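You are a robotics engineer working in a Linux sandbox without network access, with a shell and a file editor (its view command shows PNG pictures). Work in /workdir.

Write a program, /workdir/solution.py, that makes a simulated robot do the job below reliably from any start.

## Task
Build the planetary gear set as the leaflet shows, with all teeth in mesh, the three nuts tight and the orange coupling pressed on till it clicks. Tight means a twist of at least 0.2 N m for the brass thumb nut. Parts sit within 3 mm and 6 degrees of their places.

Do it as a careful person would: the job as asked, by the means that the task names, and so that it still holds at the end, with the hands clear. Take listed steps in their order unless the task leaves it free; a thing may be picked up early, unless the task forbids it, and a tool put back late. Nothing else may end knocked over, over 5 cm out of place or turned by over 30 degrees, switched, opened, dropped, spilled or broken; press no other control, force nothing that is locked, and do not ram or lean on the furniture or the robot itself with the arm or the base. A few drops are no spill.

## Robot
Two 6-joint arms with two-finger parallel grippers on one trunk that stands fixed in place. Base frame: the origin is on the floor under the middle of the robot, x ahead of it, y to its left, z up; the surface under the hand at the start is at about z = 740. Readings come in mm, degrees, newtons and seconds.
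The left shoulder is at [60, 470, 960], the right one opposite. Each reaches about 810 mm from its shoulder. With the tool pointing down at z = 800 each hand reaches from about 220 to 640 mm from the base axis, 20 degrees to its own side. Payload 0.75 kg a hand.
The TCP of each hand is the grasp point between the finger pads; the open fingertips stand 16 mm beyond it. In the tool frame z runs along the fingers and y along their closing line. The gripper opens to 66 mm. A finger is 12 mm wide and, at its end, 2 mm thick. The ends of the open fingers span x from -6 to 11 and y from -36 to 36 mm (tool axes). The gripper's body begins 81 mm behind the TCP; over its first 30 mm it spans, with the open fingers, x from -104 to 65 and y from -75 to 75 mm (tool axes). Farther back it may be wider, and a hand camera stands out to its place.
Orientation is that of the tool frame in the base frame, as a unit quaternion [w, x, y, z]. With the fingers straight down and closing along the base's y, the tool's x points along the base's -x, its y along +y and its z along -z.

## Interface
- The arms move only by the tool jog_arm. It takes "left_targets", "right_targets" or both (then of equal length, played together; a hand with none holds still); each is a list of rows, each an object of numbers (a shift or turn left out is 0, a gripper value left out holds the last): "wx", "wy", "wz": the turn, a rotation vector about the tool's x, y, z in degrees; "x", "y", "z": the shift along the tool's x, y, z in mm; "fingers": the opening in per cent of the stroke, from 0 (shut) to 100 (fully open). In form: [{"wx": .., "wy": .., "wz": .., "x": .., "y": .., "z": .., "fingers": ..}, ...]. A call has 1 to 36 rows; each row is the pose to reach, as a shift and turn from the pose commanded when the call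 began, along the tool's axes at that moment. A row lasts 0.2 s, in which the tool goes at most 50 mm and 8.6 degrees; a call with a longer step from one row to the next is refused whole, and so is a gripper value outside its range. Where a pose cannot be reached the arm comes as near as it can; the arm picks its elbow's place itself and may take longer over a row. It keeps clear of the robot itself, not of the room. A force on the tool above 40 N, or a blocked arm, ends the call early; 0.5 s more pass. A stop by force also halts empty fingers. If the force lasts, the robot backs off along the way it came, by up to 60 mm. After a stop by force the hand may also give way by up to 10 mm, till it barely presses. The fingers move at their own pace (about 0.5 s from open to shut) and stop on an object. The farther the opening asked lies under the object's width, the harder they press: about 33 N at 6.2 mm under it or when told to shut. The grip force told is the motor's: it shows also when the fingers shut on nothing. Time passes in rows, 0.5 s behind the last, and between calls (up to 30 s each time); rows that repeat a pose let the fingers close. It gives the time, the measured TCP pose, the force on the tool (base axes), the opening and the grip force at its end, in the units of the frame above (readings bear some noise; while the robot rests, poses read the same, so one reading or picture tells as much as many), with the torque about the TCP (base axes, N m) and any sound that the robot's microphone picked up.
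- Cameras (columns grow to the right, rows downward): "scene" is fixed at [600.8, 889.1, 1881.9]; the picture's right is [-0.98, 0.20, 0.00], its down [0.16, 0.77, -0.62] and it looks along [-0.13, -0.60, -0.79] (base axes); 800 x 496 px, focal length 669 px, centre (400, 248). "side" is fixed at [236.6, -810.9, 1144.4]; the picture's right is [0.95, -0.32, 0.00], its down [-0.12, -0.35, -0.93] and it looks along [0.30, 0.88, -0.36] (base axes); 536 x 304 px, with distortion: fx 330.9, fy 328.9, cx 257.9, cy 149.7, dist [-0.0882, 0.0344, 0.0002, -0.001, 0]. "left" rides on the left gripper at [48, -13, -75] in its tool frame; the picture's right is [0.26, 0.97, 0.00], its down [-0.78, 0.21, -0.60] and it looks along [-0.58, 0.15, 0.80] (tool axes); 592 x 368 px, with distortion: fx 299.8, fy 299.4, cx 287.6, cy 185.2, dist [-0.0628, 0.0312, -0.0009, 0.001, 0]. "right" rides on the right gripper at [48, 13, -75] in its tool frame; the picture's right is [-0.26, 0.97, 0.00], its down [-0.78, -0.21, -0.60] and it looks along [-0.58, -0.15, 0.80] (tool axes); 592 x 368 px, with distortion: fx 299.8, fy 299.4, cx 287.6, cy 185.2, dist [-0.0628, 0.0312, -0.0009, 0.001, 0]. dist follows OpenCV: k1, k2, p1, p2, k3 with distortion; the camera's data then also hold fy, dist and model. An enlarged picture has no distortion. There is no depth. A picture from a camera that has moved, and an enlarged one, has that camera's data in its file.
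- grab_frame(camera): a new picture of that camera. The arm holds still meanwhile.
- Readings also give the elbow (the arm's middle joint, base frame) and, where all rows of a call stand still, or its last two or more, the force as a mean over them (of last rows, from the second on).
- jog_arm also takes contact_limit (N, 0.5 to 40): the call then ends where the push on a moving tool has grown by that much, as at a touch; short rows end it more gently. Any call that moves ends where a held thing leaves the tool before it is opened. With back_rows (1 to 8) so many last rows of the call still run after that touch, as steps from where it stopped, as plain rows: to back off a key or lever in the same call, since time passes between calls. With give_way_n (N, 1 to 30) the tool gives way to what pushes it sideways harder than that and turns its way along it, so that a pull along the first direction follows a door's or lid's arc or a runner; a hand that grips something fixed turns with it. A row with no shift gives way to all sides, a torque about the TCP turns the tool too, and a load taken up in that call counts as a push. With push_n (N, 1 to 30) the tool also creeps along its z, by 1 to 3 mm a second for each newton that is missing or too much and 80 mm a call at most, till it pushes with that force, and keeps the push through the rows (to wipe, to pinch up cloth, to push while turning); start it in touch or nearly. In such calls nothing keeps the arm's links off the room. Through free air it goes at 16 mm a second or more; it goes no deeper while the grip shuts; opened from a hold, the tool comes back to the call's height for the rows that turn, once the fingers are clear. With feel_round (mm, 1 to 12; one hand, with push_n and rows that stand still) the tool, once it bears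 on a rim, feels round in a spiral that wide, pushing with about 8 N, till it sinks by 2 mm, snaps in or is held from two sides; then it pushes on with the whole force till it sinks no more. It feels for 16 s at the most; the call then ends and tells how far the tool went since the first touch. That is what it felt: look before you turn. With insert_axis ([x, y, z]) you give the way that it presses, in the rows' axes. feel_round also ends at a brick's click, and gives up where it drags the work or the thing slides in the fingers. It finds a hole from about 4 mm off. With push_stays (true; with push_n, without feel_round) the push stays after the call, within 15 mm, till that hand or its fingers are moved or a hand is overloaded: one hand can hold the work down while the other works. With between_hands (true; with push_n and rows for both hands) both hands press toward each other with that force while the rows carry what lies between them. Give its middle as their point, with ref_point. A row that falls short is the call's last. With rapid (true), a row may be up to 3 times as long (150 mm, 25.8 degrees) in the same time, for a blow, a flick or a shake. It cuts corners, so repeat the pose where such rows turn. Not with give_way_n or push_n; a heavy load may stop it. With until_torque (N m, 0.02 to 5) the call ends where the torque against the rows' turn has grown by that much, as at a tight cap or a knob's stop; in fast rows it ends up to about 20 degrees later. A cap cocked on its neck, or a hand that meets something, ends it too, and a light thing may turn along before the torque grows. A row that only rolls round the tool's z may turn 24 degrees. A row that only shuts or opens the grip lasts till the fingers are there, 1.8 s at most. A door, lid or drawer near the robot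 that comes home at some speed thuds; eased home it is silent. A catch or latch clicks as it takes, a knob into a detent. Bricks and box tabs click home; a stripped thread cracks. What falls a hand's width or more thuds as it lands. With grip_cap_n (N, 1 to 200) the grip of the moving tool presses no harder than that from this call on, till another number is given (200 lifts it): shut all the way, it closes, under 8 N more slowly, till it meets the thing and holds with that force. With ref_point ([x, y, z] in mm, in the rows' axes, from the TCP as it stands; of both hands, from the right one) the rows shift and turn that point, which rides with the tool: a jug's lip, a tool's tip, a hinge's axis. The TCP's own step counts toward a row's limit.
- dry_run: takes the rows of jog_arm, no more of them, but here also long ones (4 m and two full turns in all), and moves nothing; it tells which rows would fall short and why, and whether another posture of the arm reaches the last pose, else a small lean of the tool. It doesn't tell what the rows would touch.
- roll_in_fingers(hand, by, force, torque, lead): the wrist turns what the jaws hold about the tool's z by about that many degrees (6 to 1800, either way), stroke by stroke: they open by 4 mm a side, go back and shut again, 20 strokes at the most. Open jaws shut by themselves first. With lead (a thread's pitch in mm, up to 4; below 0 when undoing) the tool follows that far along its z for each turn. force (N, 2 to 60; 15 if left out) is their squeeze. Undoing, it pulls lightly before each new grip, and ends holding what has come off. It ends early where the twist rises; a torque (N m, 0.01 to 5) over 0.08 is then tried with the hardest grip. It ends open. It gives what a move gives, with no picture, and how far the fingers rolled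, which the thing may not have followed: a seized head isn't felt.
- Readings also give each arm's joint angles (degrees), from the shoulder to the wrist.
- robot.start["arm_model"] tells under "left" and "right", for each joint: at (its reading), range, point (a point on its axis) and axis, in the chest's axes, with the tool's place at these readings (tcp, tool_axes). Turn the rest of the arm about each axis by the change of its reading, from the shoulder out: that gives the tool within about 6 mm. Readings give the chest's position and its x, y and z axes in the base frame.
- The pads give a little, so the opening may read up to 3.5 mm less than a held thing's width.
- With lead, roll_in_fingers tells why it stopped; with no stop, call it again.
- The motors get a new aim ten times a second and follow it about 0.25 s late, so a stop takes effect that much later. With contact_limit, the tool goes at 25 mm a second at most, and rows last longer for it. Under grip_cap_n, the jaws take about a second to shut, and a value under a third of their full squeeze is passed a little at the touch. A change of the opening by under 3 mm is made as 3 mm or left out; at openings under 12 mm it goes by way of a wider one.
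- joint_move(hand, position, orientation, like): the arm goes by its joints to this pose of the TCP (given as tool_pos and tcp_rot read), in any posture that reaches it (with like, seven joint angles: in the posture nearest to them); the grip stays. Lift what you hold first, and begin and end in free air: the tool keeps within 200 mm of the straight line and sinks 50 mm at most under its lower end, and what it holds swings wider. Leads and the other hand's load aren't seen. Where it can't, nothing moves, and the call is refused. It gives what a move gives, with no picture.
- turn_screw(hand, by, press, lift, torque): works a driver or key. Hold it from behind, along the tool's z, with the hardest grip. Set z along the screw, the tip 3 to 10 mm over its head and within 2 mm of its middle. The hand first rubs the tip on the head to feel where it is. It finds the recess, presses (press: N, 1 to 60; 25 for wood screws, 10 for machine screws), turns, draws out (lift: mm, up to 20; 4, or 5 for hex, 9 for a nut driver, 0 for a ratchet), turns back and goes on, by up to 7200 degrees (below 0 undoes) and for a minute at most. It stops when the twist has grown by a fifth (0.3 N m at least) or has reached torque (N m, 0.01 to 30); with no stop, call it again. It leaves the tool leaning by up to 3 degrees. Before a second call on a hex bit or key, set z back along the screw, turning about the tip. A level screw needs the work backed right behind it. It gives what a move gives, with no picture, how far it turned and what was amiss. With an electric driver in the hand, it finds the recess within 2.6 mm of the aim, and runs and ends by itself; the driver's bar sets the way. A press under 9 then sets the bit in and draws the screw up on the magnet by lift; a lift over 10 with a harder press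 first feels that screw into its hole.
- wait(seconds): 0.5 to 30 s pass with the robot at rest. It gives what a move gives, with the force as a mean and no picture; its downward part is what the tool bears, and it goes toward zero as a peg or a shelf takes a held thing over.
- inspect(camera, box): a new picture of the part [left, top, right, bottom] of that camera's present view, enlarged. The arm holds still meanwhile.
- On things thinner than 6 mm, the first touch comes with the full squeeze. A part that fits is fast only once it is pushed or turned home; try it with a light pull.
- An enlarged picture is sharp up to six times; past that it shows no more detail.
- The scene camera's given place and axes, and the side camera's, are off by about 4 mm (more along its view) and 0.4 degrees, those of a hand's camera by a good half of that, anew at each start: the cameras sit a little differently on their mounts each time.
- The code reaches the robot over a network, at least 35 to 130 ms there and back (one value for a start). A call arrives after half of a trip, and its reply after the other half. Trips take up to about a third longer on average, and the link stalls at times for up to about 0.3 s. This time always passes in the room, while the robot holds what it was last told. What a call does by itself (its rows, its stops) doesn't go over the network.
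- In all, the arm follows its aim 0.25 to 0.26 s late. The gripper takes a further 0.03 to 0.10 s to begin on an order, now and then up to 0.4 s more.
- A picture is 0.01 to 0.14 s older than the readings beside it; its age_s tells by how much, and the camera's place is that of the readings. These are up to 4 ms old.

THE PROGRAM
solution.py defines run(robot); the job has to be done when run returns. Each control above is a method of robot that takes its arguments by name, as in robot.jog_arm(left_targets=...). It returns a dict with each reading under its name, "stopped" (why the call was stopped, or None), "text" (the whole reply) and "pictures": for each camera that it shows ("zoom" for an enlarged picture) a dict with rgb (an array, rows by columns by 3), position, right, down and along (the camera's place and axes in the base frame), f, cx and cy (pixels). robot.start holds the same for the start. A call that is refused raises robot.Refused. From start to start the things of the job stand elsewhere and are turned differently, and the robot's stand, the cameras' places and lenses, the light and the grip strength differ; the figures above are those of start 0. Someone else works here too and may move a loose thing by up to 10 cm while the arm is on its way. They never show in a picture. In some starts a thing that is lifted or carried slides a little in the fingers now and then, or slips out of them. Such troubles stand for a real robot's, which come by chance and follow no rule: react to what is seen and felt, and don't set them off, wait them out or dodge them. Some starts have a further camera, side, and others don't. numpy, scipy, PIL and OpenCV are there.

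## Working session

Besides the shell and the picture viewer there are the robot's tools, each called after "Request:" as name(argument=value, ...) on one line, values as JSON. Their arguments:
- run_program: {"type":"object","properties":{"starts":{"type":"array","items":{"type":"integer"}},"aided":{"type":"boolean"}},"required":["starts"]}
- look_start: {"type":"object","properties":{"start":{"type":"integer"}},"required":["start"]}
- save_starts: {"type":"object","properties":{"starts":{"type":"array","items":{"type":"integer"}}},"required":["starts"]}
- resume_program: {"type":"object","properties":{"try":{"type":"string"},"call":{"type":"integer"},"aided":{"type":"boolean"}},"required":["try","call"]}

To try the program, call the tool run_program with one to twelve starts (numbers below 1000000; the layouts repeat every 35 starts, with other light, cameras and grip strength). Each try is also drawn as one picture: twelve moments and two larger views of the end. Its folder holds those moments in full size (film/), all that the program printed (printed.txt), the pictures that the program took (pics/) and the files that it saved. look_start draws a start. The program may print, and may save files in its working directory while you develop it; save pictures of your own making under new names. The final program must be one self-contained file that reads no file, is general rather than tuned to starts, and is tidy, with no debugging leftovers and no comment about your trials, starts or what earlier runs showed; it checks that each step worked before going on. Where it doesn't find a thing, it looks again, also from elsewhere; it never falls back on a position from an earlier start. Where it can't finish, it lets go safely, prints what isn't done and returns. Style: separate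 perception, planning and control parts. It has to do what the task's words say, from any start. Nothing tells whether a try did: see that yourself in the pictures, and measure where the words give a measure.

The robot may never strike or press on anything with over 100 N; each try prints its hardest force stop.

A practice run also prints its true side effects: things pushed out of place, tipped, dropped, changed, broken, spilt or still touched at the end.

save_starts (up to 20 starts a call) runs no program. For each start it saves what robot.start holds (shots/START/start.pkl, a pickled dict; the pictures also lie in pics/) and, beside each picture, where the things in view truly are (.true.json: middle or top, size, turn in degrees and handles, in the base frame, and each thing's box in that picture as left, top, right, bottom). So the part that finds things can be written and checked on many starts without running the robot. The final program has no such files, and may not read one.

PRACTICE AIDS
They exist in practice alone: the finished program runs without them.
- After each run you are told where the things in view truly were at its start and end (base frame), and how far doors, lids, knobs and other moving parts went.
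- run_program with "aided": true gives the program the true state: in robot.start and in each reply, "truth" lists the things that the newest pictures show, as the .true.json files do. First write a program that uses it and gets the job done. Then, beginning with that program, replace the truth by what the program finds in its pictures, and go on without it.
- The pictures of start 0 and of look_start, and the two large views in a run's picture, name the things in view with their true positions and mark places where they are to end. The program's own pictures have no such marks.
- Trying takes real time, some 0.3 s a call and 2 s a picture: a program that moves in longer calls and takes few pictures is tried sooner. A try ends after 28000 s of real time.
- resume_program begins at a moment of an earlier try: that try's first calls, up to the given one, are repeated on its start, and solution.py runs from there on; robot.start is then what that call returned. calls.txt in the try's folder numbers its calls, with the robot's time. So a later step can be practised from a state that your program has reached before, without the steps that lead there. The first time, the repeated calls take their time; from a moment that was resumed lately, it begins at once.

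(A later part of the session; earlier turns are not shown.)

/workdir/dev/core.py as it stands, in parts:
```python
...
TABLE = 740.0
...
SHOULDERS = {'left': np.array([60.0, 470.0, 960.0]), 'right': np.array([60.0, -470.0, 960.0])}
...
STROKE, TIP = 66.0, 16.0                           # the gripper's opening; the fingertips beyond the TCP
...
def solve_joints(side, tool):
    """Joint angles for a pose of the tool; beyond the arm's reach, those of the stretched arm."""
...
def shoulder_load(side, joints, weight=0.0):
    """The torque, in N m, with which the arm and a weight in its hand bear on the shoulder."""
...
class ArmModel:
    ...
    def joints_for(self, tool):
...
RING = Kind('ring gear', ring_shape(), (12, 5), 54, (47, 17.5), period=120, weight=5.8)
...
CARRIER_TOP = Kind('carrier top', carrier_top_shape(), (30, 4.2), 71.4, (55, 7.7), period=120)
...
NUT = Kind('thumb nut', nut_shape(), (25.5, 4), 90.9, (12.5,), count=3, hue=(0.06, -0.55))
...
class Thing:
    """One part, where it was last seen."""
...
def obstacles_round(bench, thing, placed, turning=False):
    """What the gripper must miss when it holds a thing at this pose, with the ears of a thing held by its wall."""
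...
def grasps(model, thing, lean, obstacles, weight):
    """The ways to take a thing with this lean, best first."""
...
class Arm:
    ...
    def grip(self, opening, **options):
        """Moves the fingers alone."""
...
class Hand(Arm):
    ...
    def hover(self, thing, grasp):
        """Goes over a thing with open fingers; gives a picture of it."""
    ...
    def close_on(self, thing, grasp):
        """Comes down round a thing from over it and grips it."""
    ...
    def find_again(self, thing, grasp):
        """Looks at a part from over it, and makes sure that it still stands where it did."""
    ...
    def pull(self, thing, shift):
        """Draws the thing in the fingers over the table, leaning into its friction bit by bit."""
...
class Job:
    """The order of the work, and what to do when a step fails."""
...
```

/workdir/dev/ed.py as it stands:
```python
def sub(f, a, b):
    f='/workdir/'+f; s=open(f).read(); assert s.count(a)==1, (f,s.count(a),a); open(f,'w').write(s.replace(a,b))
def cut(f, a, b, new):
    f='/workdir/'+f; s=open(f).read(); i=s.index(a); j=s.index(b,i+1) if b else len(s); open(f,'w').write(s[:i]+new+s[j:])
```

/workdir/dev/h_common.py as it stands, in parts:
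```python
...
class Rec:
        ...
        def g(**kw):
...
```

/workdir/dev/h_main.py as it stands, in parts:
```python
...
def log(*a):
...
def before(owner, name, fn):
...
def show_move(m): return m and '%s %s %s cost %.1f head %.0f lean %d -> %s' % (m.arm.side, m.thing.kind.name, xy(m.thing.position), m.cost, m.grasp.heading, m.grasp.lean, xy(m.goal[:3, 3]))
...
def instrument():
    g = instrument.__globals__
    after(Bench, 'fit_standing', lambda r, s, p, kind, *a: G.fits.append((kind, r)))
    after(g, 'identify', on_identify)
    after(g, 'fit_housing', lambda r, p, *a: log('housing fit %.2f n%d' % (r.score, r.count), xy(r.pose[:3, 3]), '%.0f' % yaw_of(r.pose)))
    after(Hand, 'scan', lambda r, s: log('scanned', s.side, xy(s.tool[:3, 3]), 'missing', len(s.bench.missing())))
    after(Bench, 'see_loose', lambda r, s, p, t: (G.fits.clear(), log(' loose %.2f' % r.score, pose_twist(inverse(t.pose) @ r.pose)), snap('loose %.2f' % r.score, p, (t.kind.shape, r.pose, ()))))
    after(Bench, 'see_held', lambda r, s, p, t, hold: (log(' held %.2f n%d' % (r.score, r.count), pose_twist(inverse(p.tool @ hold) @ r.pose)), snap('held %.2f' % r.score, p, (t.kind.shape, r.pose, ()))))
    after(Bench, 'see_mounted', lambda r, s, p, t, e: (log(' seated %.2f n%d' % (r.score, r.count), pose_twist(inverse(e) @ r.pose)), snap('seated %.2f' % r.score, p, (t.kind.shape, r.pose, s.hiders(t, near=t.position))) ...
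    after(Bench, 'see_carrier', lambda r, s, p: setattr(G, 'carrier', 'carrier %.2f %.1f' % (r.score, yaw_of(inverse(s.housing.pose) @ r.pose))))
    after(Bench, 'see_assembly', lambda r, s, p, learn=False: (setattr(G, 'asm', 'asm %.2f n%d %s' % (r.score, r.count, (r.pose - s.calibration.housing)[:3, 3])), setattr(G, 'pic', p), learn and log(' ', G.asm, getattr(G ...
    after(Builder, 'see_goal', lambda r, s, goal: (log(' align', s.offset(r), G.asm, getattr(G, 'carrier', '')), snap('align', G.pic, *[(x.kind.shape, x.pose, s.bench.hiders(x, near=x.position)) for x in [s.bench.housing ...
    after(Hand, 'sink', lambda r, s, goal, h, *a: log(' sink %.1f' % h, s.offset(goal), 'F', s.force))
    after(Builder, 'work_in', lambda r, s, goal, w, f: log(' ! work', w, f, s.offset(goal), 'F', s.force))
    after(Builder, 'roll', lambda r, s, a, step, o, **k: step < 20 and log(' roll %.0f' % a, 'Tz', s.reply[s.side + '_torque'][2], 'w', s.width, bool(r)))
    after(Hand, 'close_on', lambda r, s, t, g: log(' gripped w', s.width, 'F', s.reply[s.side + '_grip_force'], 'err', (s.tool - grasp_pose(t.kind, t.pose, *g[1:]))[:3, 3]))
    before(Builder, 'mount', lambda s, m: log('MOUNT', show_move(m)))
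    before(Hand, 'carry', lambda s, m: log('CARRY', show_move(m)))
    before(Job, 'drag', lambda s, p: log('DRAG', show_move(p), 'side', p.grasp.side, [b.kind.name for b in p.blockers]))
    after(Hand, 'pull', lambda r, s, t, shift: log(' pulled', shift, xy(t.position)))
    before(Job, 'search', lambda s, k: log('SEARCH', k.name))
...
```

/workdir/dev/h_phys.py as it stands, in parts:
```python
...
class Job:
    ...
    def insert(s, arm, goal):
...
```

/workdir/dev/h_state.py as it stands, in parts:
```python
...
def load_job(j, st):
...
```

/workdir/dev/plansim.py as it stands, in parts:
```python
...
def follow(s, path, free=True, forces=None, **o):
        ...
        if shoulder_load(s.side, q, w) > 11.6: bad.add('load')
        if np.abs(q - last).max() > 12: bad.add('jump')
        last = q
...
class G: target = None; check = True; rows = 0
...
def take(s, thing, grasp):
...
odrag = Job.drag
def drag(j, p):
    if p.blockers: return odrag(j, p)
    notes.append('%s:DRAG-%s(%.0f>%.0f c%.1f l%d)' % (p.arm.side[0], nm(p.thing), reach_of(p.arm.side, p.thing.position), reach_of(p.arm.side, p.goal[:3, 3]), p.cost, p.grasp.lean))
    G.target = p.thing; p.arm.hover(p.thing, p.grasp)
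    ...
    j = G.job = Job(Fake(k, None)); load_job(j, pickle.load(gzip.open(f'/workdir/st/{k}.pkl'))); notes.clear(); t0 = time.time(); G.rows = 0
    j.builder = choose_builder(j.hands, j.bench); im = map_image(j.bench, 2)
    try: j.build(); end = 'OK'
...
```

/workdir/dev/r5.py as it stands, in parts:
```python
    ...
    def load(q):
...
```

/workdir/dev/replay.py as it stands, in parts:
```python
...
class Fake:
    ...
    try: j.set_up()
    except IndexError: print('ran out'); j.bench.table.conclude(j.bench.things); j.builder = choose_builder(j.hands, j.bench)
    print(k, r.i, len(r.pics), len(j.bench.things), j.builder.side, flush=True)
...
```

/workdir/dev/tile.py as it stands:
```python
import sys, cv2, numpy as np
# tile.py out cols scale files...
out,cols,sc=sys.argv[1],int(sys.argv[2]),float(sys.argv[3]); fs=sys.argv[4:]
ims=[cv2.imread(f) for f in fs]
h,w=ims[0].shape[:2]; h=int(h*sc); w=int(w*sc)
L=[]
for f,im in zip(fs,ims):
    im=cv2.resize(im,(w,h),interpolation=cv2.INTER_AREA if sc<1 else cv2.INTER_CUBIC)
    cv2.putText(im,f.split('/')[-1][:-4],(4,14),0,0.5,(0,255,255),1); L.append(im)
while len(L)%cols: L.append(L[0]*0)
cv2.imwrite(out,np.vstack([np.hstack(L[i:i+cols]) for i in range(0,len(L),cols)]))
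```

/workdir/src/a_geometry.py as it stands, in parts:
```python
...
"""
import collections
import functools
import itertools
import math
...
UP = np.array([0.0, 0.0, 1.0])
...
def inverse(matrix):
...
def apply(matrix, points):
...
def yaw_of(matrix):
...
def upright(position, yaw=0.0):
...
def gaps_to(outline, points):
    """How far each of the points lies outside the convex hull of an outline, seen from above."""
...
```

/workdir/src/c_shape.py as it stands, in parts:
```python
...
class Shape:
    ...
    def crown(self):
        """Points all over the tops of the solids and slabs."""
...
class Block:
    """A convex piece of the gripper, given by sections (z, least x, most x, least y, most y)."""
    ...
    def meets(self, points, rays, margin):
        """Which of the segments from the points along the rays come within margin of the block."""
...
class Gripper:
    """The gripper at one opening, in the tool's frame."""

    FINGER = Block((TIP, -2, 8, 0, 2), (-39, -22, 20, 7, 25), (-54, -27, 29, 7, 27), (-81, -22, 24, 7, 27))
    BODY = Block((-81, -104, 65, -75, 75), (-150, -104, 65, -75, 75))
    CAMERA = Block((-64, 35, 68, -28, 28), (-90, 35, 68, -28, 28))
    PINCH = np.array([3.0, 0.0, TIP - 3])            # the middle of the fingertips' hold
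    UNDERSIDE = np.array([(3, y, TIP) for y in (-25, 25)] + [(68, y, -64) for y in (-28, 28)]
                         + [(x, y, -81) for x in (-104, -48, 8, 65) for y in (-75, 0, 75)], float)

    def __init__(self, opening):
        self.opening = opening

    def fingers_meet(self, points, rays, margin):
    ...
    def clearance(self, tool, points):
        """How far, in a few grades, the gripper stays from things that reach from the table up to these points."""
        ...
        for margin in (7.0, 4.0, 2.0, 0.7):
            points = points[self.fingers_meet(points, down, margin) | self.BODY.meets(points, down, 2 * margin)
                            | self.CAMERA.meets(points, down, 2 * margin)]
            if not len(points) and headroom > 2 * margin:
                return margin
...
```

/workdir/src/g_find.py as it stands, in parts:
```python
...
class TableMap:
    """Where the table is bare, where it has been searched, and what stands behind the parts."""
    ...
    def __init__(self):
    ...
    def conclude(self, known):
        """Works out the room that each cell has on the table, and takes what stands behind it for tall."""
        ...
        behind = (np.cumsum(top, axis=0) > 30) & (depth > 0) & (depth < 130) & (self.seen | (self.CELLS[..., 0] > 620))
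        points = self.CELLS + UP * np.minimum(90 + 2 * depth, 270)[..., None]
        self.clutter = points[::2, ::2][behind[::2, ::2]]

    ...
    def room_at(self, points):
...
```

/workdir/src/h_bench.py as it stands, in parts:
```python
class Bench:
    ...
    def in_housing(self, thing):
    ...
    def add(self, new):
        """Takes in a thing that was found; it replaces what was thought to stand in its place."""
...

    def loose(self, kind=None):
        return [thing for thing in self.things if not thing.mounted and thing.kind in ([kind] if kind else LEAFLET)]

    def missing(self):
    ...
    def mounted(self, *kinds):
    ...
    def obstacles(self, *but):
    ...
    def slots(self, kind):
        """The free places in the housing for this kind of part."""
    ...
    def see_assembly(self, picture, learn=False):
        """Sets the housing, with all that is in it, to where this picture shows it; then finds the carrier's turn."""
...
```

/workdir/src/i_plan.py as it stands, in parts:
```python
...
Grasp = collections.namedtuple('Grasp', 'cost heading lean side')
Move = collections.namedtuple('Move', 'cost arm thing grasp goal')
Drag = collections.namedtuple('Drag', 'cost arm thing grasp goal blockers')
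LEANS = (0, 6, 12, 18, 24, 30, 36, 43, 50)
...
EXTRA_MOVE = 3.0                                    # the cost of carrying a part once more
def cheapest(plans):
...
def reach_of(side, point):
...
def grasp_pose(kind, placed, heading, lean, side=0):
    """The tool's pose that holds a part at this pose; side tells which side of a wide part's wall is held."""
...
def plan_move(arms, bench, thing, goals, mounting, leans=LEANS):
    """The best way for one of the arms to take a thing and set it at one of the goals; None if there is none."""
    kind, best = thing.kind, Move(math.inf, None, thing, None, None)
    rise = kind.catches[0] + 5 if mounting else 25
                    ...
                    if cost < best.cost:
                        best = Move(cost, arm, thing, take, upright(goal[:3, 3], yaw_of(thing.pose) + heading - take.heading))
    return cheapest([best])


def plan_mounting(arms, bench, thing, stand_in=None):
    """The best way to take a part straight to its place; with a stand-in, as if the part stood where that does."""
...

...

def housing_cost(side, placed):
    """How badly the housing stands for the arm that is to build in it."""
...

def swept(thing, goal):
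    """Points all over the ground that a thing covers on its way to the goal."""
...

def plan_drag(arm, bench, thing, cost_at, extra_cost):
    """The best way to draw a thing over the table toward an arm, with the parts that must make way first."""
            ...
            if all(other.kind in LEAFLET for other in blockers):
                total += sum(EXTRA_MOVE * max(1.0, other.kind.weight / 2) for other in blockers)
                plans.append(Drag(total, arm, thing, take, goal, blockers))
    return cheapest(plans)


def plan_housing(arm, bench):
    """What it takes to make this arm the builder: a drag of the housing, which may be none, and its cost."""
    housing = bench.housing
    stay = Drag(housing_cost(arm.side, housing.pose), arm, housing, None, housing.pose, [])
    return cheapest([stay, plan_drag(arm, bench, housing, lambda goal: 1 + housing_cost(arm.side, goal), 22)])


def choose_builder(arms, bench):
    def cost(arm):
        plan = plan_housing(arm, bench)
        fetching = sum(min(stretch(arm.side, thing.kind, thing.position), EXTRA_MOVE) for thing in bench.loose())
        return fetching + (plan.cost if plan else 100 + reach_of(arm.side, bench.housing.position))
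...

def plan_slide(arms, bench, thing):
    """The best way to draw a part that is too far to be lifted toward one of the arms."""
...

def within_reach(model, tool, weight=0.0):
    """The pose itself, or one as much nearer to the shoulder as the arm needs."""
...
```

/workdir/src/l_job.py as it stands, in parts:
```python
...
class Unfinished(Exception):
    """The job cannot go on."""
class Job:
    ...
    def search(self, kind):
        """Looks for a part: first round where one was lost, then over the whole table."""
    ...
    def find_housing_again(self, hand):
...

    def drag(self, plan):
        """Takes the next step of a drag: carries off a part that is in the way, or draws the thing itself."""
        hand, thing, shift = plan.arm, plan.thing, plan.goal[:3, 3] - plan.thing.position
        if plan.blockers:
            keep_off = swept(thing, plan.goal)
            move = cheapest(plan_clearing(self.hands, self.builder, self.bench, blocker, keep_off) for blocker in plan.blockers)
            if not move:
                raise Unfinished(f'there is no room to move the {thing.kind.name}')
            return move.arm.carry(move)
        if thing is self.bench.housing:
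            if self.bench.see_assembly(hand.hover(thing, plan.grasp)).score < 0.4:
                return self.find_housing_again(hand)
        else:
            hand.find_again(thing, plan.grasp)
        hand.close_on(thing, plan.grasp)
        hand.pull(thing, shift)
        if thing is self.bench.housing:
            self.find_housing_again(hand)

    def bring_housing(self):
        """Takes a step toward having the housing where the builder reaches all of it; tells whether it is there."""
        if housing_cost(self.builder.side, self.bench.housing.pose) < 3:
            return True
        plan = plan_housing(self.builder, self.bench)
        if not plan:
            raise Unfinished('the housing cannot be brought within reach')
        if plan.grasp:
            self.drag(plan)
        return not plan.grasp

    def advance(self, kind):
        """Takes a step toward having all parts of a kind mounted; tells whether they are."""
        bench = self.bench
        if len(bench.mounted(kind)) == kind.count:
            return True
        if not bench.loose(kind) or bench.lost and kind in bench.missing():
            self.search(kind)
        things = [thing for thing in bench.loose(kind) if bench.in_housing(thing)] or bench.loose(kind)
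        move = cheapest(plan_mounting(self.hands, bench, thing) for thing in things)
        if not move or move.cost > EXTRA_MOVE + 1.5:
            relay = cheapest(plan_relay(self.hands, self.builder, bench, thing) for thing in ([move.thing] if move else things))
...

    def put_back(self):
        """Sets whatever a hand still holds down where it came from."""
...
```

View /workdir/v/a.png

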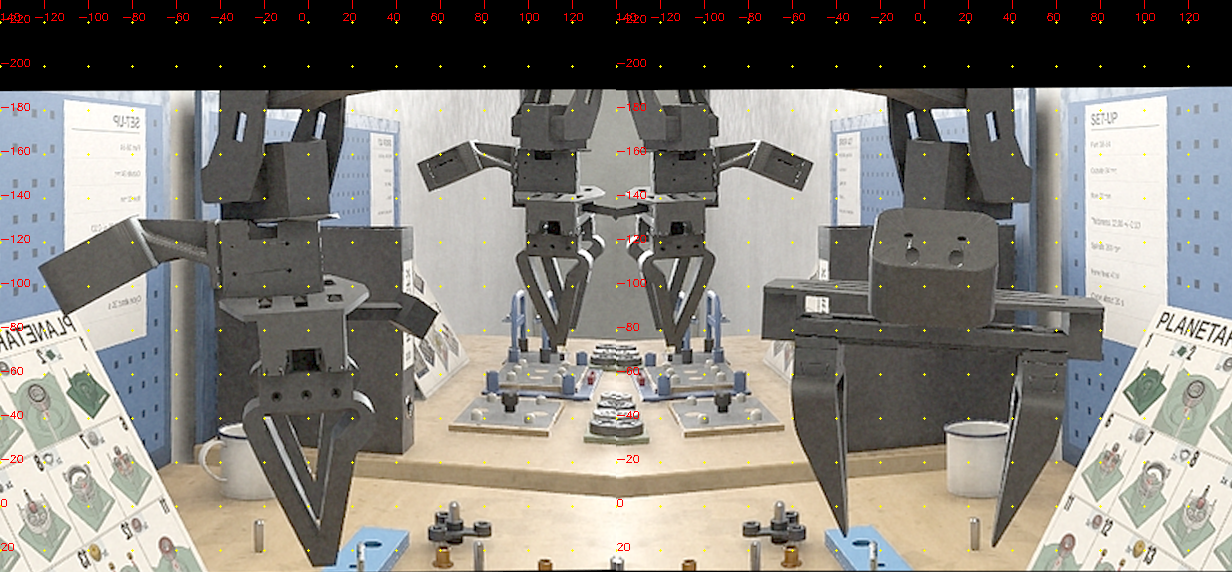

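```bash
cd /workdir; python - <<'E'
import sys; sys.path.insert(0,'dev')
from ed import *
f='src/c_shape.py'
cut(f,"    BODY = Block(","    PINCH =",'''    BODY = (Block((-76, -26, 28, -77, 77), (-105, -33, 35, -77, 77)),                 # the fingers' rail
            Block((-81, -108, 35, -28, 28), (-200, -108, 35, -28, 28)),               # the motor and its bracket
            Block((-64, 35, 68, -28, 28), (-90, 35, 68, -28, 28)))                    # the camera
''')
cut(f,"    UNDERSIDE =","    def __init__(self, opening)",'''    UNDERSIDE = np.array([(3, y, TIP) for y in (-25, 25)] + [(x, y, -76) for x in (-26, 28) for y in (-77, 0, 77)]
                         + [(x, y, z) for x, z in ((68, -64), (-108, -81), (-65, -81)) for y in (-28, 28)], float)

''')
sub(f,'''            points = points[self.fingers_meet(points, down, margin) | self.BODY.meets(points, down, 2 * margin)
                            | self.CAMERA.meets(points, down, 2 * margin)]
''','''            met = [block.meets(points, down, 1.5 * margin + 3) for block in self.BODY]
            points = points[np.any(met, axis=0) | self.fingers_meet(points, down, margin)]
''')
sub(f,"headroom > 2 * margin","headroom > 1.5 * margin + 3")
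f='src/g_find.py'
sub(f,'''        points = self.CELLS + UP * np.minimum(90 + 2 * depth, 270)[..., None]
''','''        _, labels, stats, _ = cv2.connectedComponentsWithStats(behind.astype(np.uint8))
        leaflet = np.abs(stats[labels, cv2.CC_STAT_WIDTH] * self.CELL - 450) < 110      # it leans back on its stand
        points = self.CELLS + UP * np.minimum(np.where(leaflet, 20 + 1.8 * depth, 135 + depth), 270)[..., None]
''')
f='src/h_bench.py'
sub(f,"    def loose(self, kind=None):",'''    def imagine(self, things):
        """This bench with other things on it, for planning."""
        bench = copy.copy(self)
        bench.things = things
        return bench

    def loose(self, kind=None):''')
sub('src/a_geometry.py',"import collections\n","import collections\nimport copy\n")
f='src/i_plan.py'
cut(f,"Move = coll","LEANS =","Plan = collections.namedtuple('Plan', 'cost action arm thing grasp goal blockers ground', defaults=((), None))\n")
sub(f,"kind, best = thing.kind, Move(math.inf, None, thing, None, None)","kind, best = thing.kind, Plan(math.inf, 'mount' if mounting else 'carry', None, thing, None, None)")
sub(f,"best = Move(cost, arm, thing, take, upright(goal[:3, 3], yaw_of(thing.pose) + heading - take.heading))","placed = upright(goal[:3, 3], yaw_of(thing.pose) + heading - take.heading)\n                        best = best._replace(cost=cost, arm=arm, grasp=take, goal=placed)")
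cut(f,"def plan_mounting(","def housing_cost(",'''def plan_mounting(arms, bench, thing):
    """The best way to take a part straight to its place."""
    return plan_move(arms, bench, thing, bench.slots(thing.kind), True, (0,) if thing.kind is NUT else LEANS)


def price_of(blockers):
    return sum(EXTRA_MOVE * max(1.0, blocker.kind.weight / 2) for blocker in blockers)


def with_blockers(plan, movable, *later):
    """The plan with those of the movable parts that are in its way or in that of the later plans."""
    moves, kind = [plan, *later], plan.thing.kind
    tools = [grasp_pose(kind, move.thing.pose, *move.grasp[1:]) for move in moves]
    tools += [move.goal @ inverse(move.thing.pose) @ tool for move, tool in zip(moves, tools)]
    gripper, landing = Gripper(min(kind.grip[0] + 12, STROKE)), apply(plan.goal, kind.shape.crown)
    blockers = [other for other in movable if min(gripper.clearance(tool, other.crown) for tool in tools) < 2
                or plan.action == 'carry' and gaps_to(landing, other.crown).min() < 10]
    ground = np.vstack([landing] + [apply(tool, Gripper.UNDERSIDE * 0.6) for tool in tools])
    return plan._replace(cost=plan.cost + price_of(blockers), blockers=blockers, ground=ground)


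def free_spots(bench, thing, costs_of, count, keep_off=()):
    """A few places on the table, well apart, with room for this thing and the fingers; the cheapest first."""
    radius = 0.8 * thing.kind.radius if thing.kind.period else thing.kind.radius
    spots = TableMap.CELLS[::2, ::2][bench.table.room[::2, ::2] > 0.6 * radius + 24]
    middles = [other.position for other in bench.things if other is not thing]
    taken = np.vstack([bench.obstacles(thing), bench.table.clutter, middles, *keep_off])
    gaps = cKDTree(taken[:, :2]).query(spots[:, :2])[0] - thing.kind.radius
    costs = np.where(gaps > 10, costs_of(spots) + (np.maximum(0, 45 - gaps) / 18) ** 2, math.inf)
    chosen = []
    while len(chosen) < count and len(spots) and costs.min() < math.inf:
        chosen.append(spots[costs.argmin()])
        costs[np.linalg.norm(spots - chosen[-1], axis=1) < 30] = math.inf
    return chosen


def stretch(side, kind, points):
    """A rough cost of handling a kind of part at these points."""
    reach = reach_of(side, points)
    return (np.maximum(0, reach - 570 + 18 * kind.weight) / 35) ** 2 + (np.maximum(0, 300 - reach) / 35) ** 2


def plan_relay(arms, builder, bench, thing, movable=()):
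    """The best way to bring a part to a spot from which the builder mounts it well; the movable parts may have to make way."""
    others = [other for other in bench.things if other is not thing and other not in movable]
    cleared, plans = bench.imagine(others + [thing]), []
    for arm in [arm for arm in arms if reach_of(arm.side, thing.position) < 810]:
        def costs_of(spots):
            least = min(reach_of(arm.side, thing.position) - 120, 640)
            crowding = sum(price_of([other]) * (np.linalg.norm(spots - other.position, axis=1) < other.kind.radius + thing.kind.radius + 15)
                           for other in movable)
            return (stretch(builder.side, thing.kind, spots) + stretch(arm.side, thing.kind, spots) + crowding
                    + (np.maximum(0, least - reach_of(arm.side, spots)) / 60) ** 2)

        for spot in free_spots(cleared, thing, costs_of, 4):
            first = plan_move([arm], cleared, thing, [upright(spot)], False)
            moved = first and Thing(thing.kind, first.goal)
            if second := first and plan_mounting([builder], bench.imagine(others + [moved]), moved):
                plans.append(with_blockers(first._replace(cost=first.cost + second.cost + EXTRA_MOVE), movable, second))
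    return cheapest(plans)


def handover_cost(bench, points, radius):
    """The cost of taking up, with a thing of this radius, the one place at which both arms can lift the ring gear."""
    if bench.mounted(RING):
        return 0.0
    line = np.linspace([290, 0, TABLE], [420, 0, TABLE], 27)
    place = line[np.argmax(bench.table.room_at(line) > 60)]
    return np.clip((radius + RING.radius + 20 - np.linalg.norm((points - place)[..., :2], axis=-1)) / 10, 0, 2 * EXTRA_MOVE)


def plan_clearing(arms, builder, bench, thing, ground):
    """The best way to carry a part off some ground."""
    plans = []
    for arm in [arm for arm in arms if reach_of(arm.side, thing.position) < 810]:
        def costs_of(spots):
            return (stretch(arm.side, thing.kind, spots) + np.minimum(stretch(builder.side, thing.kind, spots), EXTRA_MOVE)
                    + handover_cost(bench, spots, thing.kind.radius) + np.linalg.norm(spots - thing.position, axis=1) / 400)

        for spot in free_spots(bench, thing, costs_of, 3, [ground]):
            if plan := plan_move([arm], bench, thing, [upright(spot)], False):
                plans.append(plan._replace(cost=plan.cost + costs_of(spot[None])[0]))
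    return cheapest(plans)


''')
cut(f,"def swept(","def plan_drag(","")
sub(f,'''                total += sum(EXTRA_MOVE * max(1.0, other.kind.weight / 2) for other in blockers)
                plans.append(Drag(total, arm, thing, take, goal, blockers))
''','''                ground = np.vstack([thing.crown[::3] + shift * share for share in np.linspace(0, 1, 5)])
                plans.append(Plan(total + price_of(blockers), 'drag', arm, thing, take, goal, blockers, ground))
''')
cut(f,"def plan_housing(","def choose_builder(",'''def plan_housing(arm, bench):
    """What it takes to make this arm the builder: a drag of the housing, which may be none, and its cost."""
    def cost_at(placed):
        return housing_cost(arm.side, placed) + handover_cost(bench, placed[:3, 3], 65)

    housing = bench.housing
    stay = Plan(cost_at(housing.pose), None, arm, housing, None, housing.pose)
    return cheapest([stay, plan_drag(arm, bench, housing, lambda goal: 2 + cost_at(goal), 22)])


''')
cut(f,"def plan_slide(","def within_reach(",'''def plan_slide(arms, builder, bench, thing):
    """The best way to draw a part that is too far to be lifted well toward one of the arms."""
    def cost_at(arm, goal):
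        return stretch(arm.side, thing.kind, goal[:3, 3]) + 15 * (arm is not builder)

    if min(stretch(arm.side, thing.kind, thing.position) for arm in arms) < 5:
        return None
    return cheapest(plan_drag(arm, bench, thing, functools.partial(cost_at, arm), 60) for arm in arms)


def plan_part(arms, builder, bench, things):
    """The next step toward mounting one of these like parts; each way round is weighed only if the simpler ones are awkward."""
    plan = cheapest(plan_mounting(arms, bench, thing) for thing in things)
    things = [plan.thing] if plan else things
    if not plan and things[0].kind is RING and (slide := plan_slide(arms, builder, bench, things[0])):
        return slide
    if not plan or plan.cost > EXTRA_MOVE + 2:
        plan = cheapest([plan] + [plan_relay(arms, builder, bench, thing) for thing in things])
    for thing in things if not plan or plan.cost > 3 * EXTRA_MOVE else ():
        movable = [other for other in bench.loose() if other is not thing]
        straight = plan_mounting(arms, bench.imagine([other for other in bench.things if other not in movable]), thing)
        plan = cheapest([plan, straight and with_blockers(straight, movable), plan_relay(arms, builder, bench, thing, movable)])
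    return plan or cheapest(plan_slide(arms, builder, bench, thing) for thing in things)


''')
f='src/l_job.py'
cut(f,"    def drag(self, plan):","    def put_back(",'''    def drag(self, plan):
        hand, thing, shift = plan.arm, plan.thing, plan.goal[:3, 3] - plan.thing.position
        if thing is self.bench.housing:
            if self.bench.see_assembly(hand.hover(thing, plan.grasp)).score < 0.4:
                return self.find_housing_again(hand)
        else:
            hand.find_again(thing, plan.grasp)
        hand.close_on(thing, plan.grasp)
        hand.pull(thing, shift)
        if thing is self.bench.housing:
            self.find_housing_again(hand)

    def perform(self, plan):
        """Carries a plan out, or first takes one part out of its way."""
        if plan.blockers:
            name = plan.thing.kind.name
            plan = cheapest(plan_clearing(self.hands, self.builder, self.bench, blocker, plan.ground) for blocker in plan.blockers)
            if not plan:
                raise Unfinished(f'there is no room to move the {name}')
        {'mount': plan.arm.mount, 'carry': plan.arm.carry, 'drag': self.drag}[plan.action](plan)

    def bring_housing(self):
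        """Takes a step toward having the housing where the builder reaches all of it; tells whether it is there."""
        plan = plan_housing(self.builder, self.bench)
        if not plan:
            raise Unfinished('the housing cannot be brought within reach')
        if plan.action:
            self.perform(plan)
        return not plan.action

    def advance(self, kind):
        """Takes a step toward having all parts of a kind mounted; tells whether they are."""
        bench = self.bench
        if len(bench.mounted(kind)) == kind.count:
            return True
        if not bench.loose(kind) or bench.lost and kind in bench.missing():
            self.search(kind)
        things = [thing for thing in bench.loose(kind) if bench.in_housing(thing)] or bench.loose(kind)
        plan = plan_part(self.hands, self.builder, bench, things)
        if not plan:
            raise Unfinished(f'the {kind.name} cannot be taken')
        self.perform(plan)
        return False

''')
sub('dev/plansim.py',"    if p.blockers: return odrag(j, p)\n","")
sub('dev/plansim.py',"    j.builder = choose","    j.bench.table.conclude(j.bench.things); j.builder = choose")
sub('dev/plansim.py',"if np.abs(q - last).max() > 12: bad.add('jump')","if np.abs(q - last).max() > 14: bad.add('jump%d' % np.abs(q - last).argmax())")
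sub('dev/h_main.py',"'side', p.grasp.side, [b.kind.name for b in p.blockers]))","'side', p.grasp.side))\n    before(Job, 'perform', lambda s, p: p.blockers and log('BLOCKED', p.action, show_move(p), [b.kind.name for b in p.blockers]))")
E
dev/build.sh; cd dev; export OMP_NUM_THREADS=1; (timeout 550 python plansim.py 0 1 2 3 4 5 & timeout 550 python plansim.py 6 8 9 10 11; wait) 2>&1 | tail -40
```

```text
0 left OK 58s 1513 l:carry-nut(505>422 c0.2 l0) l:carry-larg(441>333 c0.3 l0) l:DRAG-hous(604>485 c5.4 l0) l:larg(333 c4.0 l0) !jump2 r:DRAG-ring(587>531 c20.5 l0) l:carry-nut(536>358 c0.6 l0) r:carry-ring(531>496 c11.5 l12) l:ring(550 c5.5 l24) r:carry-top(569>515 c3.4 l0) r:carry-cove(405>496 c5.0 l0) r:carry-smal(499>501 c7.0 l0) l:smal(555 c4.0 l0) l:nut(422 c2.7 l0) r:carry-coup(268>501 c3.5 l0)
6 left OK 81s 1692 l:carry-pin(398>297 c0.3 l0) l:carry-pin(462>383 c0.3 l0) l:carry-gear(492>329 c0.5 l0) l:carry-bush(516>425 c0.8 l0) l:DRAG-hous(619>479 c5.7 l0) l:carry-larg(655>541 c10.4 l24) l:larg(541 c4.0 l0) l:bush(671 c5.5 l30) r:carry-smal(487>578 c2.7 l0) r:DRAG-ring(602>486 c18.9 l0) l:carry-nut(538>417 c0.3 l0) l:carry-sun(493>304 c0.6 l0) l:carry-nut(598>367 c1.6 l6) r:carry-ring(486>501 c12.6 l0) l:ring(555 c8.5 l18) r:carry-top(454>510 c3.5 l0) r:carry-cove(441>501 c5.3 l0) l:smal(594 c5.0 l6) r:carry-nut(359>501 c3.3 l0) r:carry-coup(374>539 c3.0 l0)
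1 left FAIL the thumb nut cannot be taken 47s 1228 l:DRAG-hous(521>504 c8.0 l0) l:larg(318 c4.0 l0) l:bush(638 c3.0 l18) r:DRAG-ring(635>499 c19.5 l0) r:carry-cove(472>298 c3.8 l0) r:carry-ring(499>523 c9.9 l12) l:ring(523 c4.2 l0) r:carry-top(409>506 c3.5 l0) r:carry-cove(298>523 c4.5 l0) r:carry-smal(617>501 c8.5 l12) l:smal(555 c4.0 l0)
8 left OK 66s 1762 l:carry-bush(406>364 c0.1 l0) l:carry-bush(433>420 c0.3 l0) l:carry-gear(516>324 c0.5 l0) l:carry-pin(569>459 c0.4 l0) l:DRAG-hous(613>479 c7.3 l0) l:larg(542 c4.0 l0) l:carr(724 c14.3 l50) l:pin(654 c3.0 l18) r:DRAG-ring(571>520 c20.2 l0) l:carry-sun(611>435 c3.1 l12) r:carry-ring(520>502 c13.9 l12) l:ring(572 c8.8 l30) r:carry-top(456>541 c3.5 l0) r:carry-cove(414>502 c5.7 l0) l:cove(572 c2.7 l18) r:carry-smal(422>496 c7.0 l0) l:smal(550 c4.0 l0) r:carry-nut(337>496 c3.3 l0) r:carry-nut(596>496 c4.1 l6) r:carry-coup(598>496 c4.0 l6)
2 left OK 57s 1532 l:carry-nut(428>408 c0.1 l0) l:carry-pin(483>439 c0.1 l0) l:carry-larg(486>298 c1.0 l0) l:DRAG-hous(570>490 c5.2 l0) l:larg(298 c4.2 l0) l:carr(562 c2.5 l12) l:pin(675 c4.2 l24) !jump2 !jump2 !jump2 !jump2 r:carry-cove(454>335 c3.7 l0) r:DRAG-ring(634>474 c18.8 l0) r:carry-ring(474>492 c13.6 l0) l:ring(564 c10.0 l24) r:carry-top(606>555 c4.3 l6) r:carry-cove(335>497 c5.8 l0) l:cove(568 c2.8 l18) r:carry-smal(351>501 c7.0 l0) l:smal(555 c4.0 l0) r:carry-coup(463>501 c3.0 l0)
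9 left FAIL the carrier top cannot be taken 16s 726 l:larg(331 c4.0 l0) !jump2 l:carry-cove(543>338 c3.1 l6) l:DRAG-ring(653>532 c11.0 l18) l:ring(532 c4.9 l12)
3 left FAIL the ring gear cannot be taken 35s 895 l:carry-pin(458>433 c0.2 l0) l:carry-sun(499>380 c0.3 l0) l:carry-pin(569>524 c0.3 l0) l:carry-nut(465>311 c0.7 l0) l:carry-gear(525>342 c0.8 l0) l:carry-bush(551>351 c1.1 l0) l:carry-nut(561>531 c1.3 l0) l:DRAG-hous(680>502 c17.0 l24) l:larg(376 c4.0 l0) l:carr(654 c5.0 l24) l:pin(730 c12.2 l50) r:carry-cove(403>310 c3.4 l0) r:DRAG-ring(598>479 c18.0 l0)
10 left OK 71s 1566 l:carry-gear(449>319 c0.4 l0) l:carry-larg(460>320 c0.7 l0) l:carry-gear(506>418 c0.9 l0) l:DRAG-hous(609>480 c5.7 l0) l:larg(320 c4.0 l0) l:carr(664 c6.4 l30) l:pin(689 c5.5 l30) l:pin(723 c9.3 l43) r:carry-cove(403>292 c3.9 l0) r:carry-ring(522>485 c22.8 l12) r:carry-ring(485>479 c14.1 l0) l:ring(569 c10.5 l30) r:carry-top(397>479 c3.4 l0) r:carry-cove(292>470 c6.3 l0) l:cove(578 c3.3 l18) r:carry-smal(267>483 c7.4 l0) l:smal(539 c4.0 l0) l:carry-nut(600>548 c4.1 l6) r:coup(558 c4.7 l30)
4 left OK 49s 1403 l:carry-bush(468>422 c0.2 l0) l:carry-gear(436>398 c0.4 l0) l:carry-nut(525>297 c0.8 l0) l:DRAG-hous(630>503 c5.7 l0) l:larg(413 c4.0 l0) l:pin(673 c3.5 l24) !jump2 !jump2 l:bush(641 c2.6 l18) !jump2 !jump2 r:DRAG-ring(587>528 c21.2 l0) r:carry-nut(527>572 c1.6 l0) r:carry-ring(528>484 c14.0 l12) l:ring(573 c8.3 l24) r:top(695 c5.2 l36) !jump2 r:carry-cove(407>484 c5.5 l0) r:carry-smal(457>479 c7.0 l0) l:smal(552 c4.0 l0) l:nut(588 c4.4 l0) r:carry-coup(309>479 c3.0 l0)
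5 right OK 23s 1293 r:carry-coup(481>364 c0.8 l0) r:carry-gear(564>331 c1.2 l0) r:DRAG-hous(640>507 c13.3 l6) l:larg(430 c5.8 l12) l:carr(641 c3.5 l24) l:pin(437 c0.8 l6) l:pin(478 c2.3 l12) l:pin(470 c3.2 l18) l:bush(402 c1.1 l6) l:bush(664 c3.3 l24) l:gear(350 c1.3 l6) l:gear(621 c3.3 l18) r:ring(560 c7.1 l24) l:sun(475 c2.8 l18) r:smal(431 c4.0 l0) l:nut(340 c0.3 l0)
11 left OK 36s 1376 l:carry-bush(433>370 c0.8 l0) l:DRAG-hous(525>485 c4.0 l0) l:larg(384 c4.0 l0) l:bush(664 c4.0 l24) r:carry-cove(504>326 c3.6 l0) l:DRAG-ring(701>565 c17.6 l30) l:ring(565 c8.8 l24) r:carry-top(598>563 c4.2 l6) r:carry-cove(326>475 c6.5 l0) l:cove(582 c3.5 l18) r:carry-smal(433>552 c7.0 l0) l:smal(552 c4.0 l0) r:carry-coup(367>533 c3.0 l0)
```

```bash
cd /workdir/dev; python tile.py ../v/a.png 1 1 ../v/p1.png ../v/p3.png ../v/p9.png; cat > /tmp/a.py <<'E'
import sys; sys.path.insert(0,'/workdir/dev')
from plansim import *
j = G.job = Job(Fake(9, None)); load_job(j, pickle.load(gzip.open('/workdir/st/9.pkl'))); b=j.bench; b.table.conclude(b.things)
t=b.loose(CARRIER_TOP)[0]; print(t.position); m=j.hands[1].model
for lean in LEANS[4:]:
    print(lean,[(round(g.cost,1),round(g.heading)) for g in grasps(m,t,lean,obstacles_round(b,t,t.pose),.8)],[(round(g.cost,1),round(g.heading)) for g in grasps(m,t,lean,np.zeros((0,3)),.8)])
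E
OMP_NUM_THREADS=1 python /tmp/a.py
```

```text
[ 689.65 -103.83  739.94]
24 [] []
30 [] []
36 [] []
43 [] []
50 [] []
```

View /workdir/v/a.png

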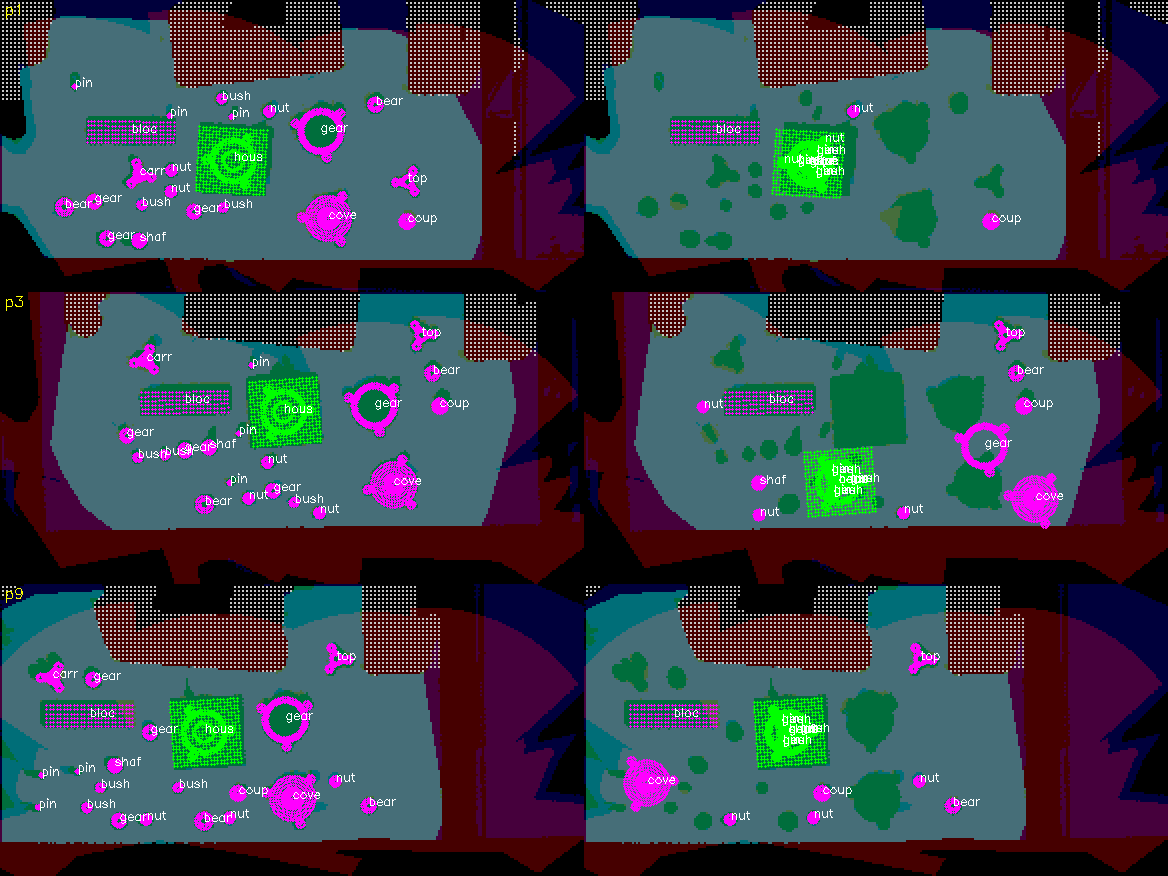

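```bash
cd /workdir/dev; cat > /tmp/a.py <<'E'
import sys; sys.path.insert(0,'/workdir/dev')
from plansim import *
j = G.job = Job(Fake(9, None)); load_job(j, pickle.load(gzip.open('/workdir/st/9.pkl'))); b=j.bench; b.table.conclude(b.things)
t=b.loose(CARRIER_TOP)[0]; m=j.hands[1].model; print(m.errors)
for lean in (36,43,50):
    tool=grasp_pose(t.kind,t.pose,30,lean); print(lean,m.joints_for(tool),solve_joints('right',inverse(m.base)@tool),shoulder_load('right',m.joints_for(tool),.8),Gripper(42).clearance(tool,np.zeros((0,3))))
for k in (0,1,2,3,4,5,6,8,10,11):
    st=pickle.load(gzip.open(f'/workdir/st/{k}.pkl')); print(k,*[np.r_[e[:3],e[6:12]].round(1) for e in st['errors']])
far=[]
for k in range(35):
    for x in json.load(open(f'/workdir/shots/{k}/pics/000_scene.true.json'))['things']:
        r=min(reach_of(s,np.array(x['centre'])) for s in SHOULDERS)
        if r>690: far.append((round(r),k,x['name'].split()[-1]))
print(sorted(far)[::-1])
E
OMP_NUM_THREADS=1 python /tmp/a.py; python - <<'E'
import pickle
s=pickle.load(open('/workdir/shots/0/start.pkl','rb'))['arm_model']['left']
print([j['range'] for j in s['joints']] if 'joints' in s else s)
E
```

```text
[-1.04 -0.81 -0.33 -0.04  0.02  0.02  0.13  0.19 -0.3   1.27 -2.33 -2.14 -0.1  -0.08  0.03 -0.12 -0.07 -0.07]
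36 [30.09 81.98 11.53 -1.43 52.87  2.44] [30.21 82.17 11.23 -0.15 50.53  0.3 ] 10.941931622697835 7.0
43 [30.1  70.25 38.59 -1.59 30.53  2.61] [30.22 70.44 38.29 -0.32 28.2   0.47] 10.685865220827704 7.0
50 [30.1  66.87 49.46 -2.03 16.04  3.05] [30.23 67.06 49.16 -0.75 13.71  0.91] 10.427716857885715 4.0
0 [-2.6  0.   0.5 -0.9  0.2  0.2  3.   0.2 -2. ] [ 2.6 -0.   0.2 -0.8  0.3 -0.3  2.1  2.7  0.6]
1 [-1.1  1.6 -0.8  0.2  0.2 -0.5 -0.7  1.8 -0.3] [ 1.1 -1.6 -0.3 -0.9 -0.  -0.1  2.8  1.9  2.5]
2 [-0.1  0.3  0.9  0.2 -0.1  0.1  0.5  0.7 -0.5] [ 0.1 -0.3 -0.4 -0.3 -0.4  0.3  1.7 -0.8  1.8]
3 [ 0.1 -2.3  0.5 -0.1  0.4 -0.4  3.9  1.6 -0.6] [-0.1  2.3  0.3  0.2  0.1 -0.1  1.  -2.7  0.4]
4 [-1.1 -1.8  0.1 -1.1  0.2 -0.6  3.7  0.2  1.4] [ 1.1  1.8 -0.4  0.4 -0.   0.3 -1.6  0.4 -4.9]
5 [ 0.9  1.4 -0.2  1.1 -0.   0.2 -5.3 -1.4 -2. ] [-0.9 -1.4 -1.2 -0.5 -0.2  0.3 -0.6  1.1  2.6]
6 [-1.5  2.4  0.6  0.   0.2 -0.2 -1.9 -2.1 -2. ] [ 1.5 -2.4 -0.3 -1.  -0.  -0.1  2.2  1.6  1.6]
8 [-0.7 -1.1 -0.5 -1.   0.3 -0.3  4.3 -1.7 -0.4] [ 0.7  1.1 -0.5  0.6  0.7 -0.7 -1.1 -1.6 -0.5]
10 [ 1.5  1.4  0.2  0.5 -0.1  0.1 -1.9  1.3  1.8] [-1.5 -1.4 -0.8  0.5  0.1 -0.1 -0.8 -0.   1.2]
11 [-2.4 -0.4 -0.8 -1.1  0.1 -0.3  4.7  1.5  4.3] [ 2.4  0.4 -0.2 -0.5 -0.1 -0.7  3.1  1.8 -1.9]
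[(737, 18, 'carrier'), (731, 3, 'pin'), (728, 23, 'pin'), (725, 33, 'top'), (724, 27, 'pin'), (724, 10, 'pin'), (721, 27, 'carrier'), (717, 28, 'bush'), (715, 9, 'top'), (710, 8, 'carrier'), (708, 3, 'top'), (707, 26, 'carrier'), (704, 27, 'top'), (704, 25, 'shaft'), (704, 15, 'bush'), (703, 4, 'top'), (702, 32, 'top'), (695, 17, 'shaft'), (693, 15, 'gear'), (691, 10, 'pin')]
{'at': [51.89, 16.05, 0.0, 74.66, 0.06, 90.18, 51.67], 'range': [[-175.0, 175.0], [-104.0, 70.0], [0.0, 0.0], [2.0, 178.0], [-175.0, 175.0], [-105.0, 126.0], [-175.0, 175.0]], 'point': [[60.0, 470.0, -48.0], [60.0, 470.0, 0.0], [60.0, 470.0, 0.0], [146.5, 359.7, 271.8], [269.9, 202.3, 269.4], [331.6, 123.7, 268.1], [330.6, 124.9, 163.4]], 'axis': [[0.0, 0.0, -1.0], [0.7868, 0.6172, 0.0], [0.0, 0.0, 0.0], [0.7868, 0.6172, 0.0], [-0.6171, 0.7868, 0.0124], [0.7868, 0.6172, -0.001], [0.0103, -0.0115, 0.9999]], 'slides': [False, False, False, False, False, False, False], 'tcp': [329.7, 126.0, 68.4], 'tool_axes': [[-1.0, 0.003, 0.0095], [0.0031, 0.9999, 0.0115], [-0.0095, 0.0115, -0.9999]]}
```

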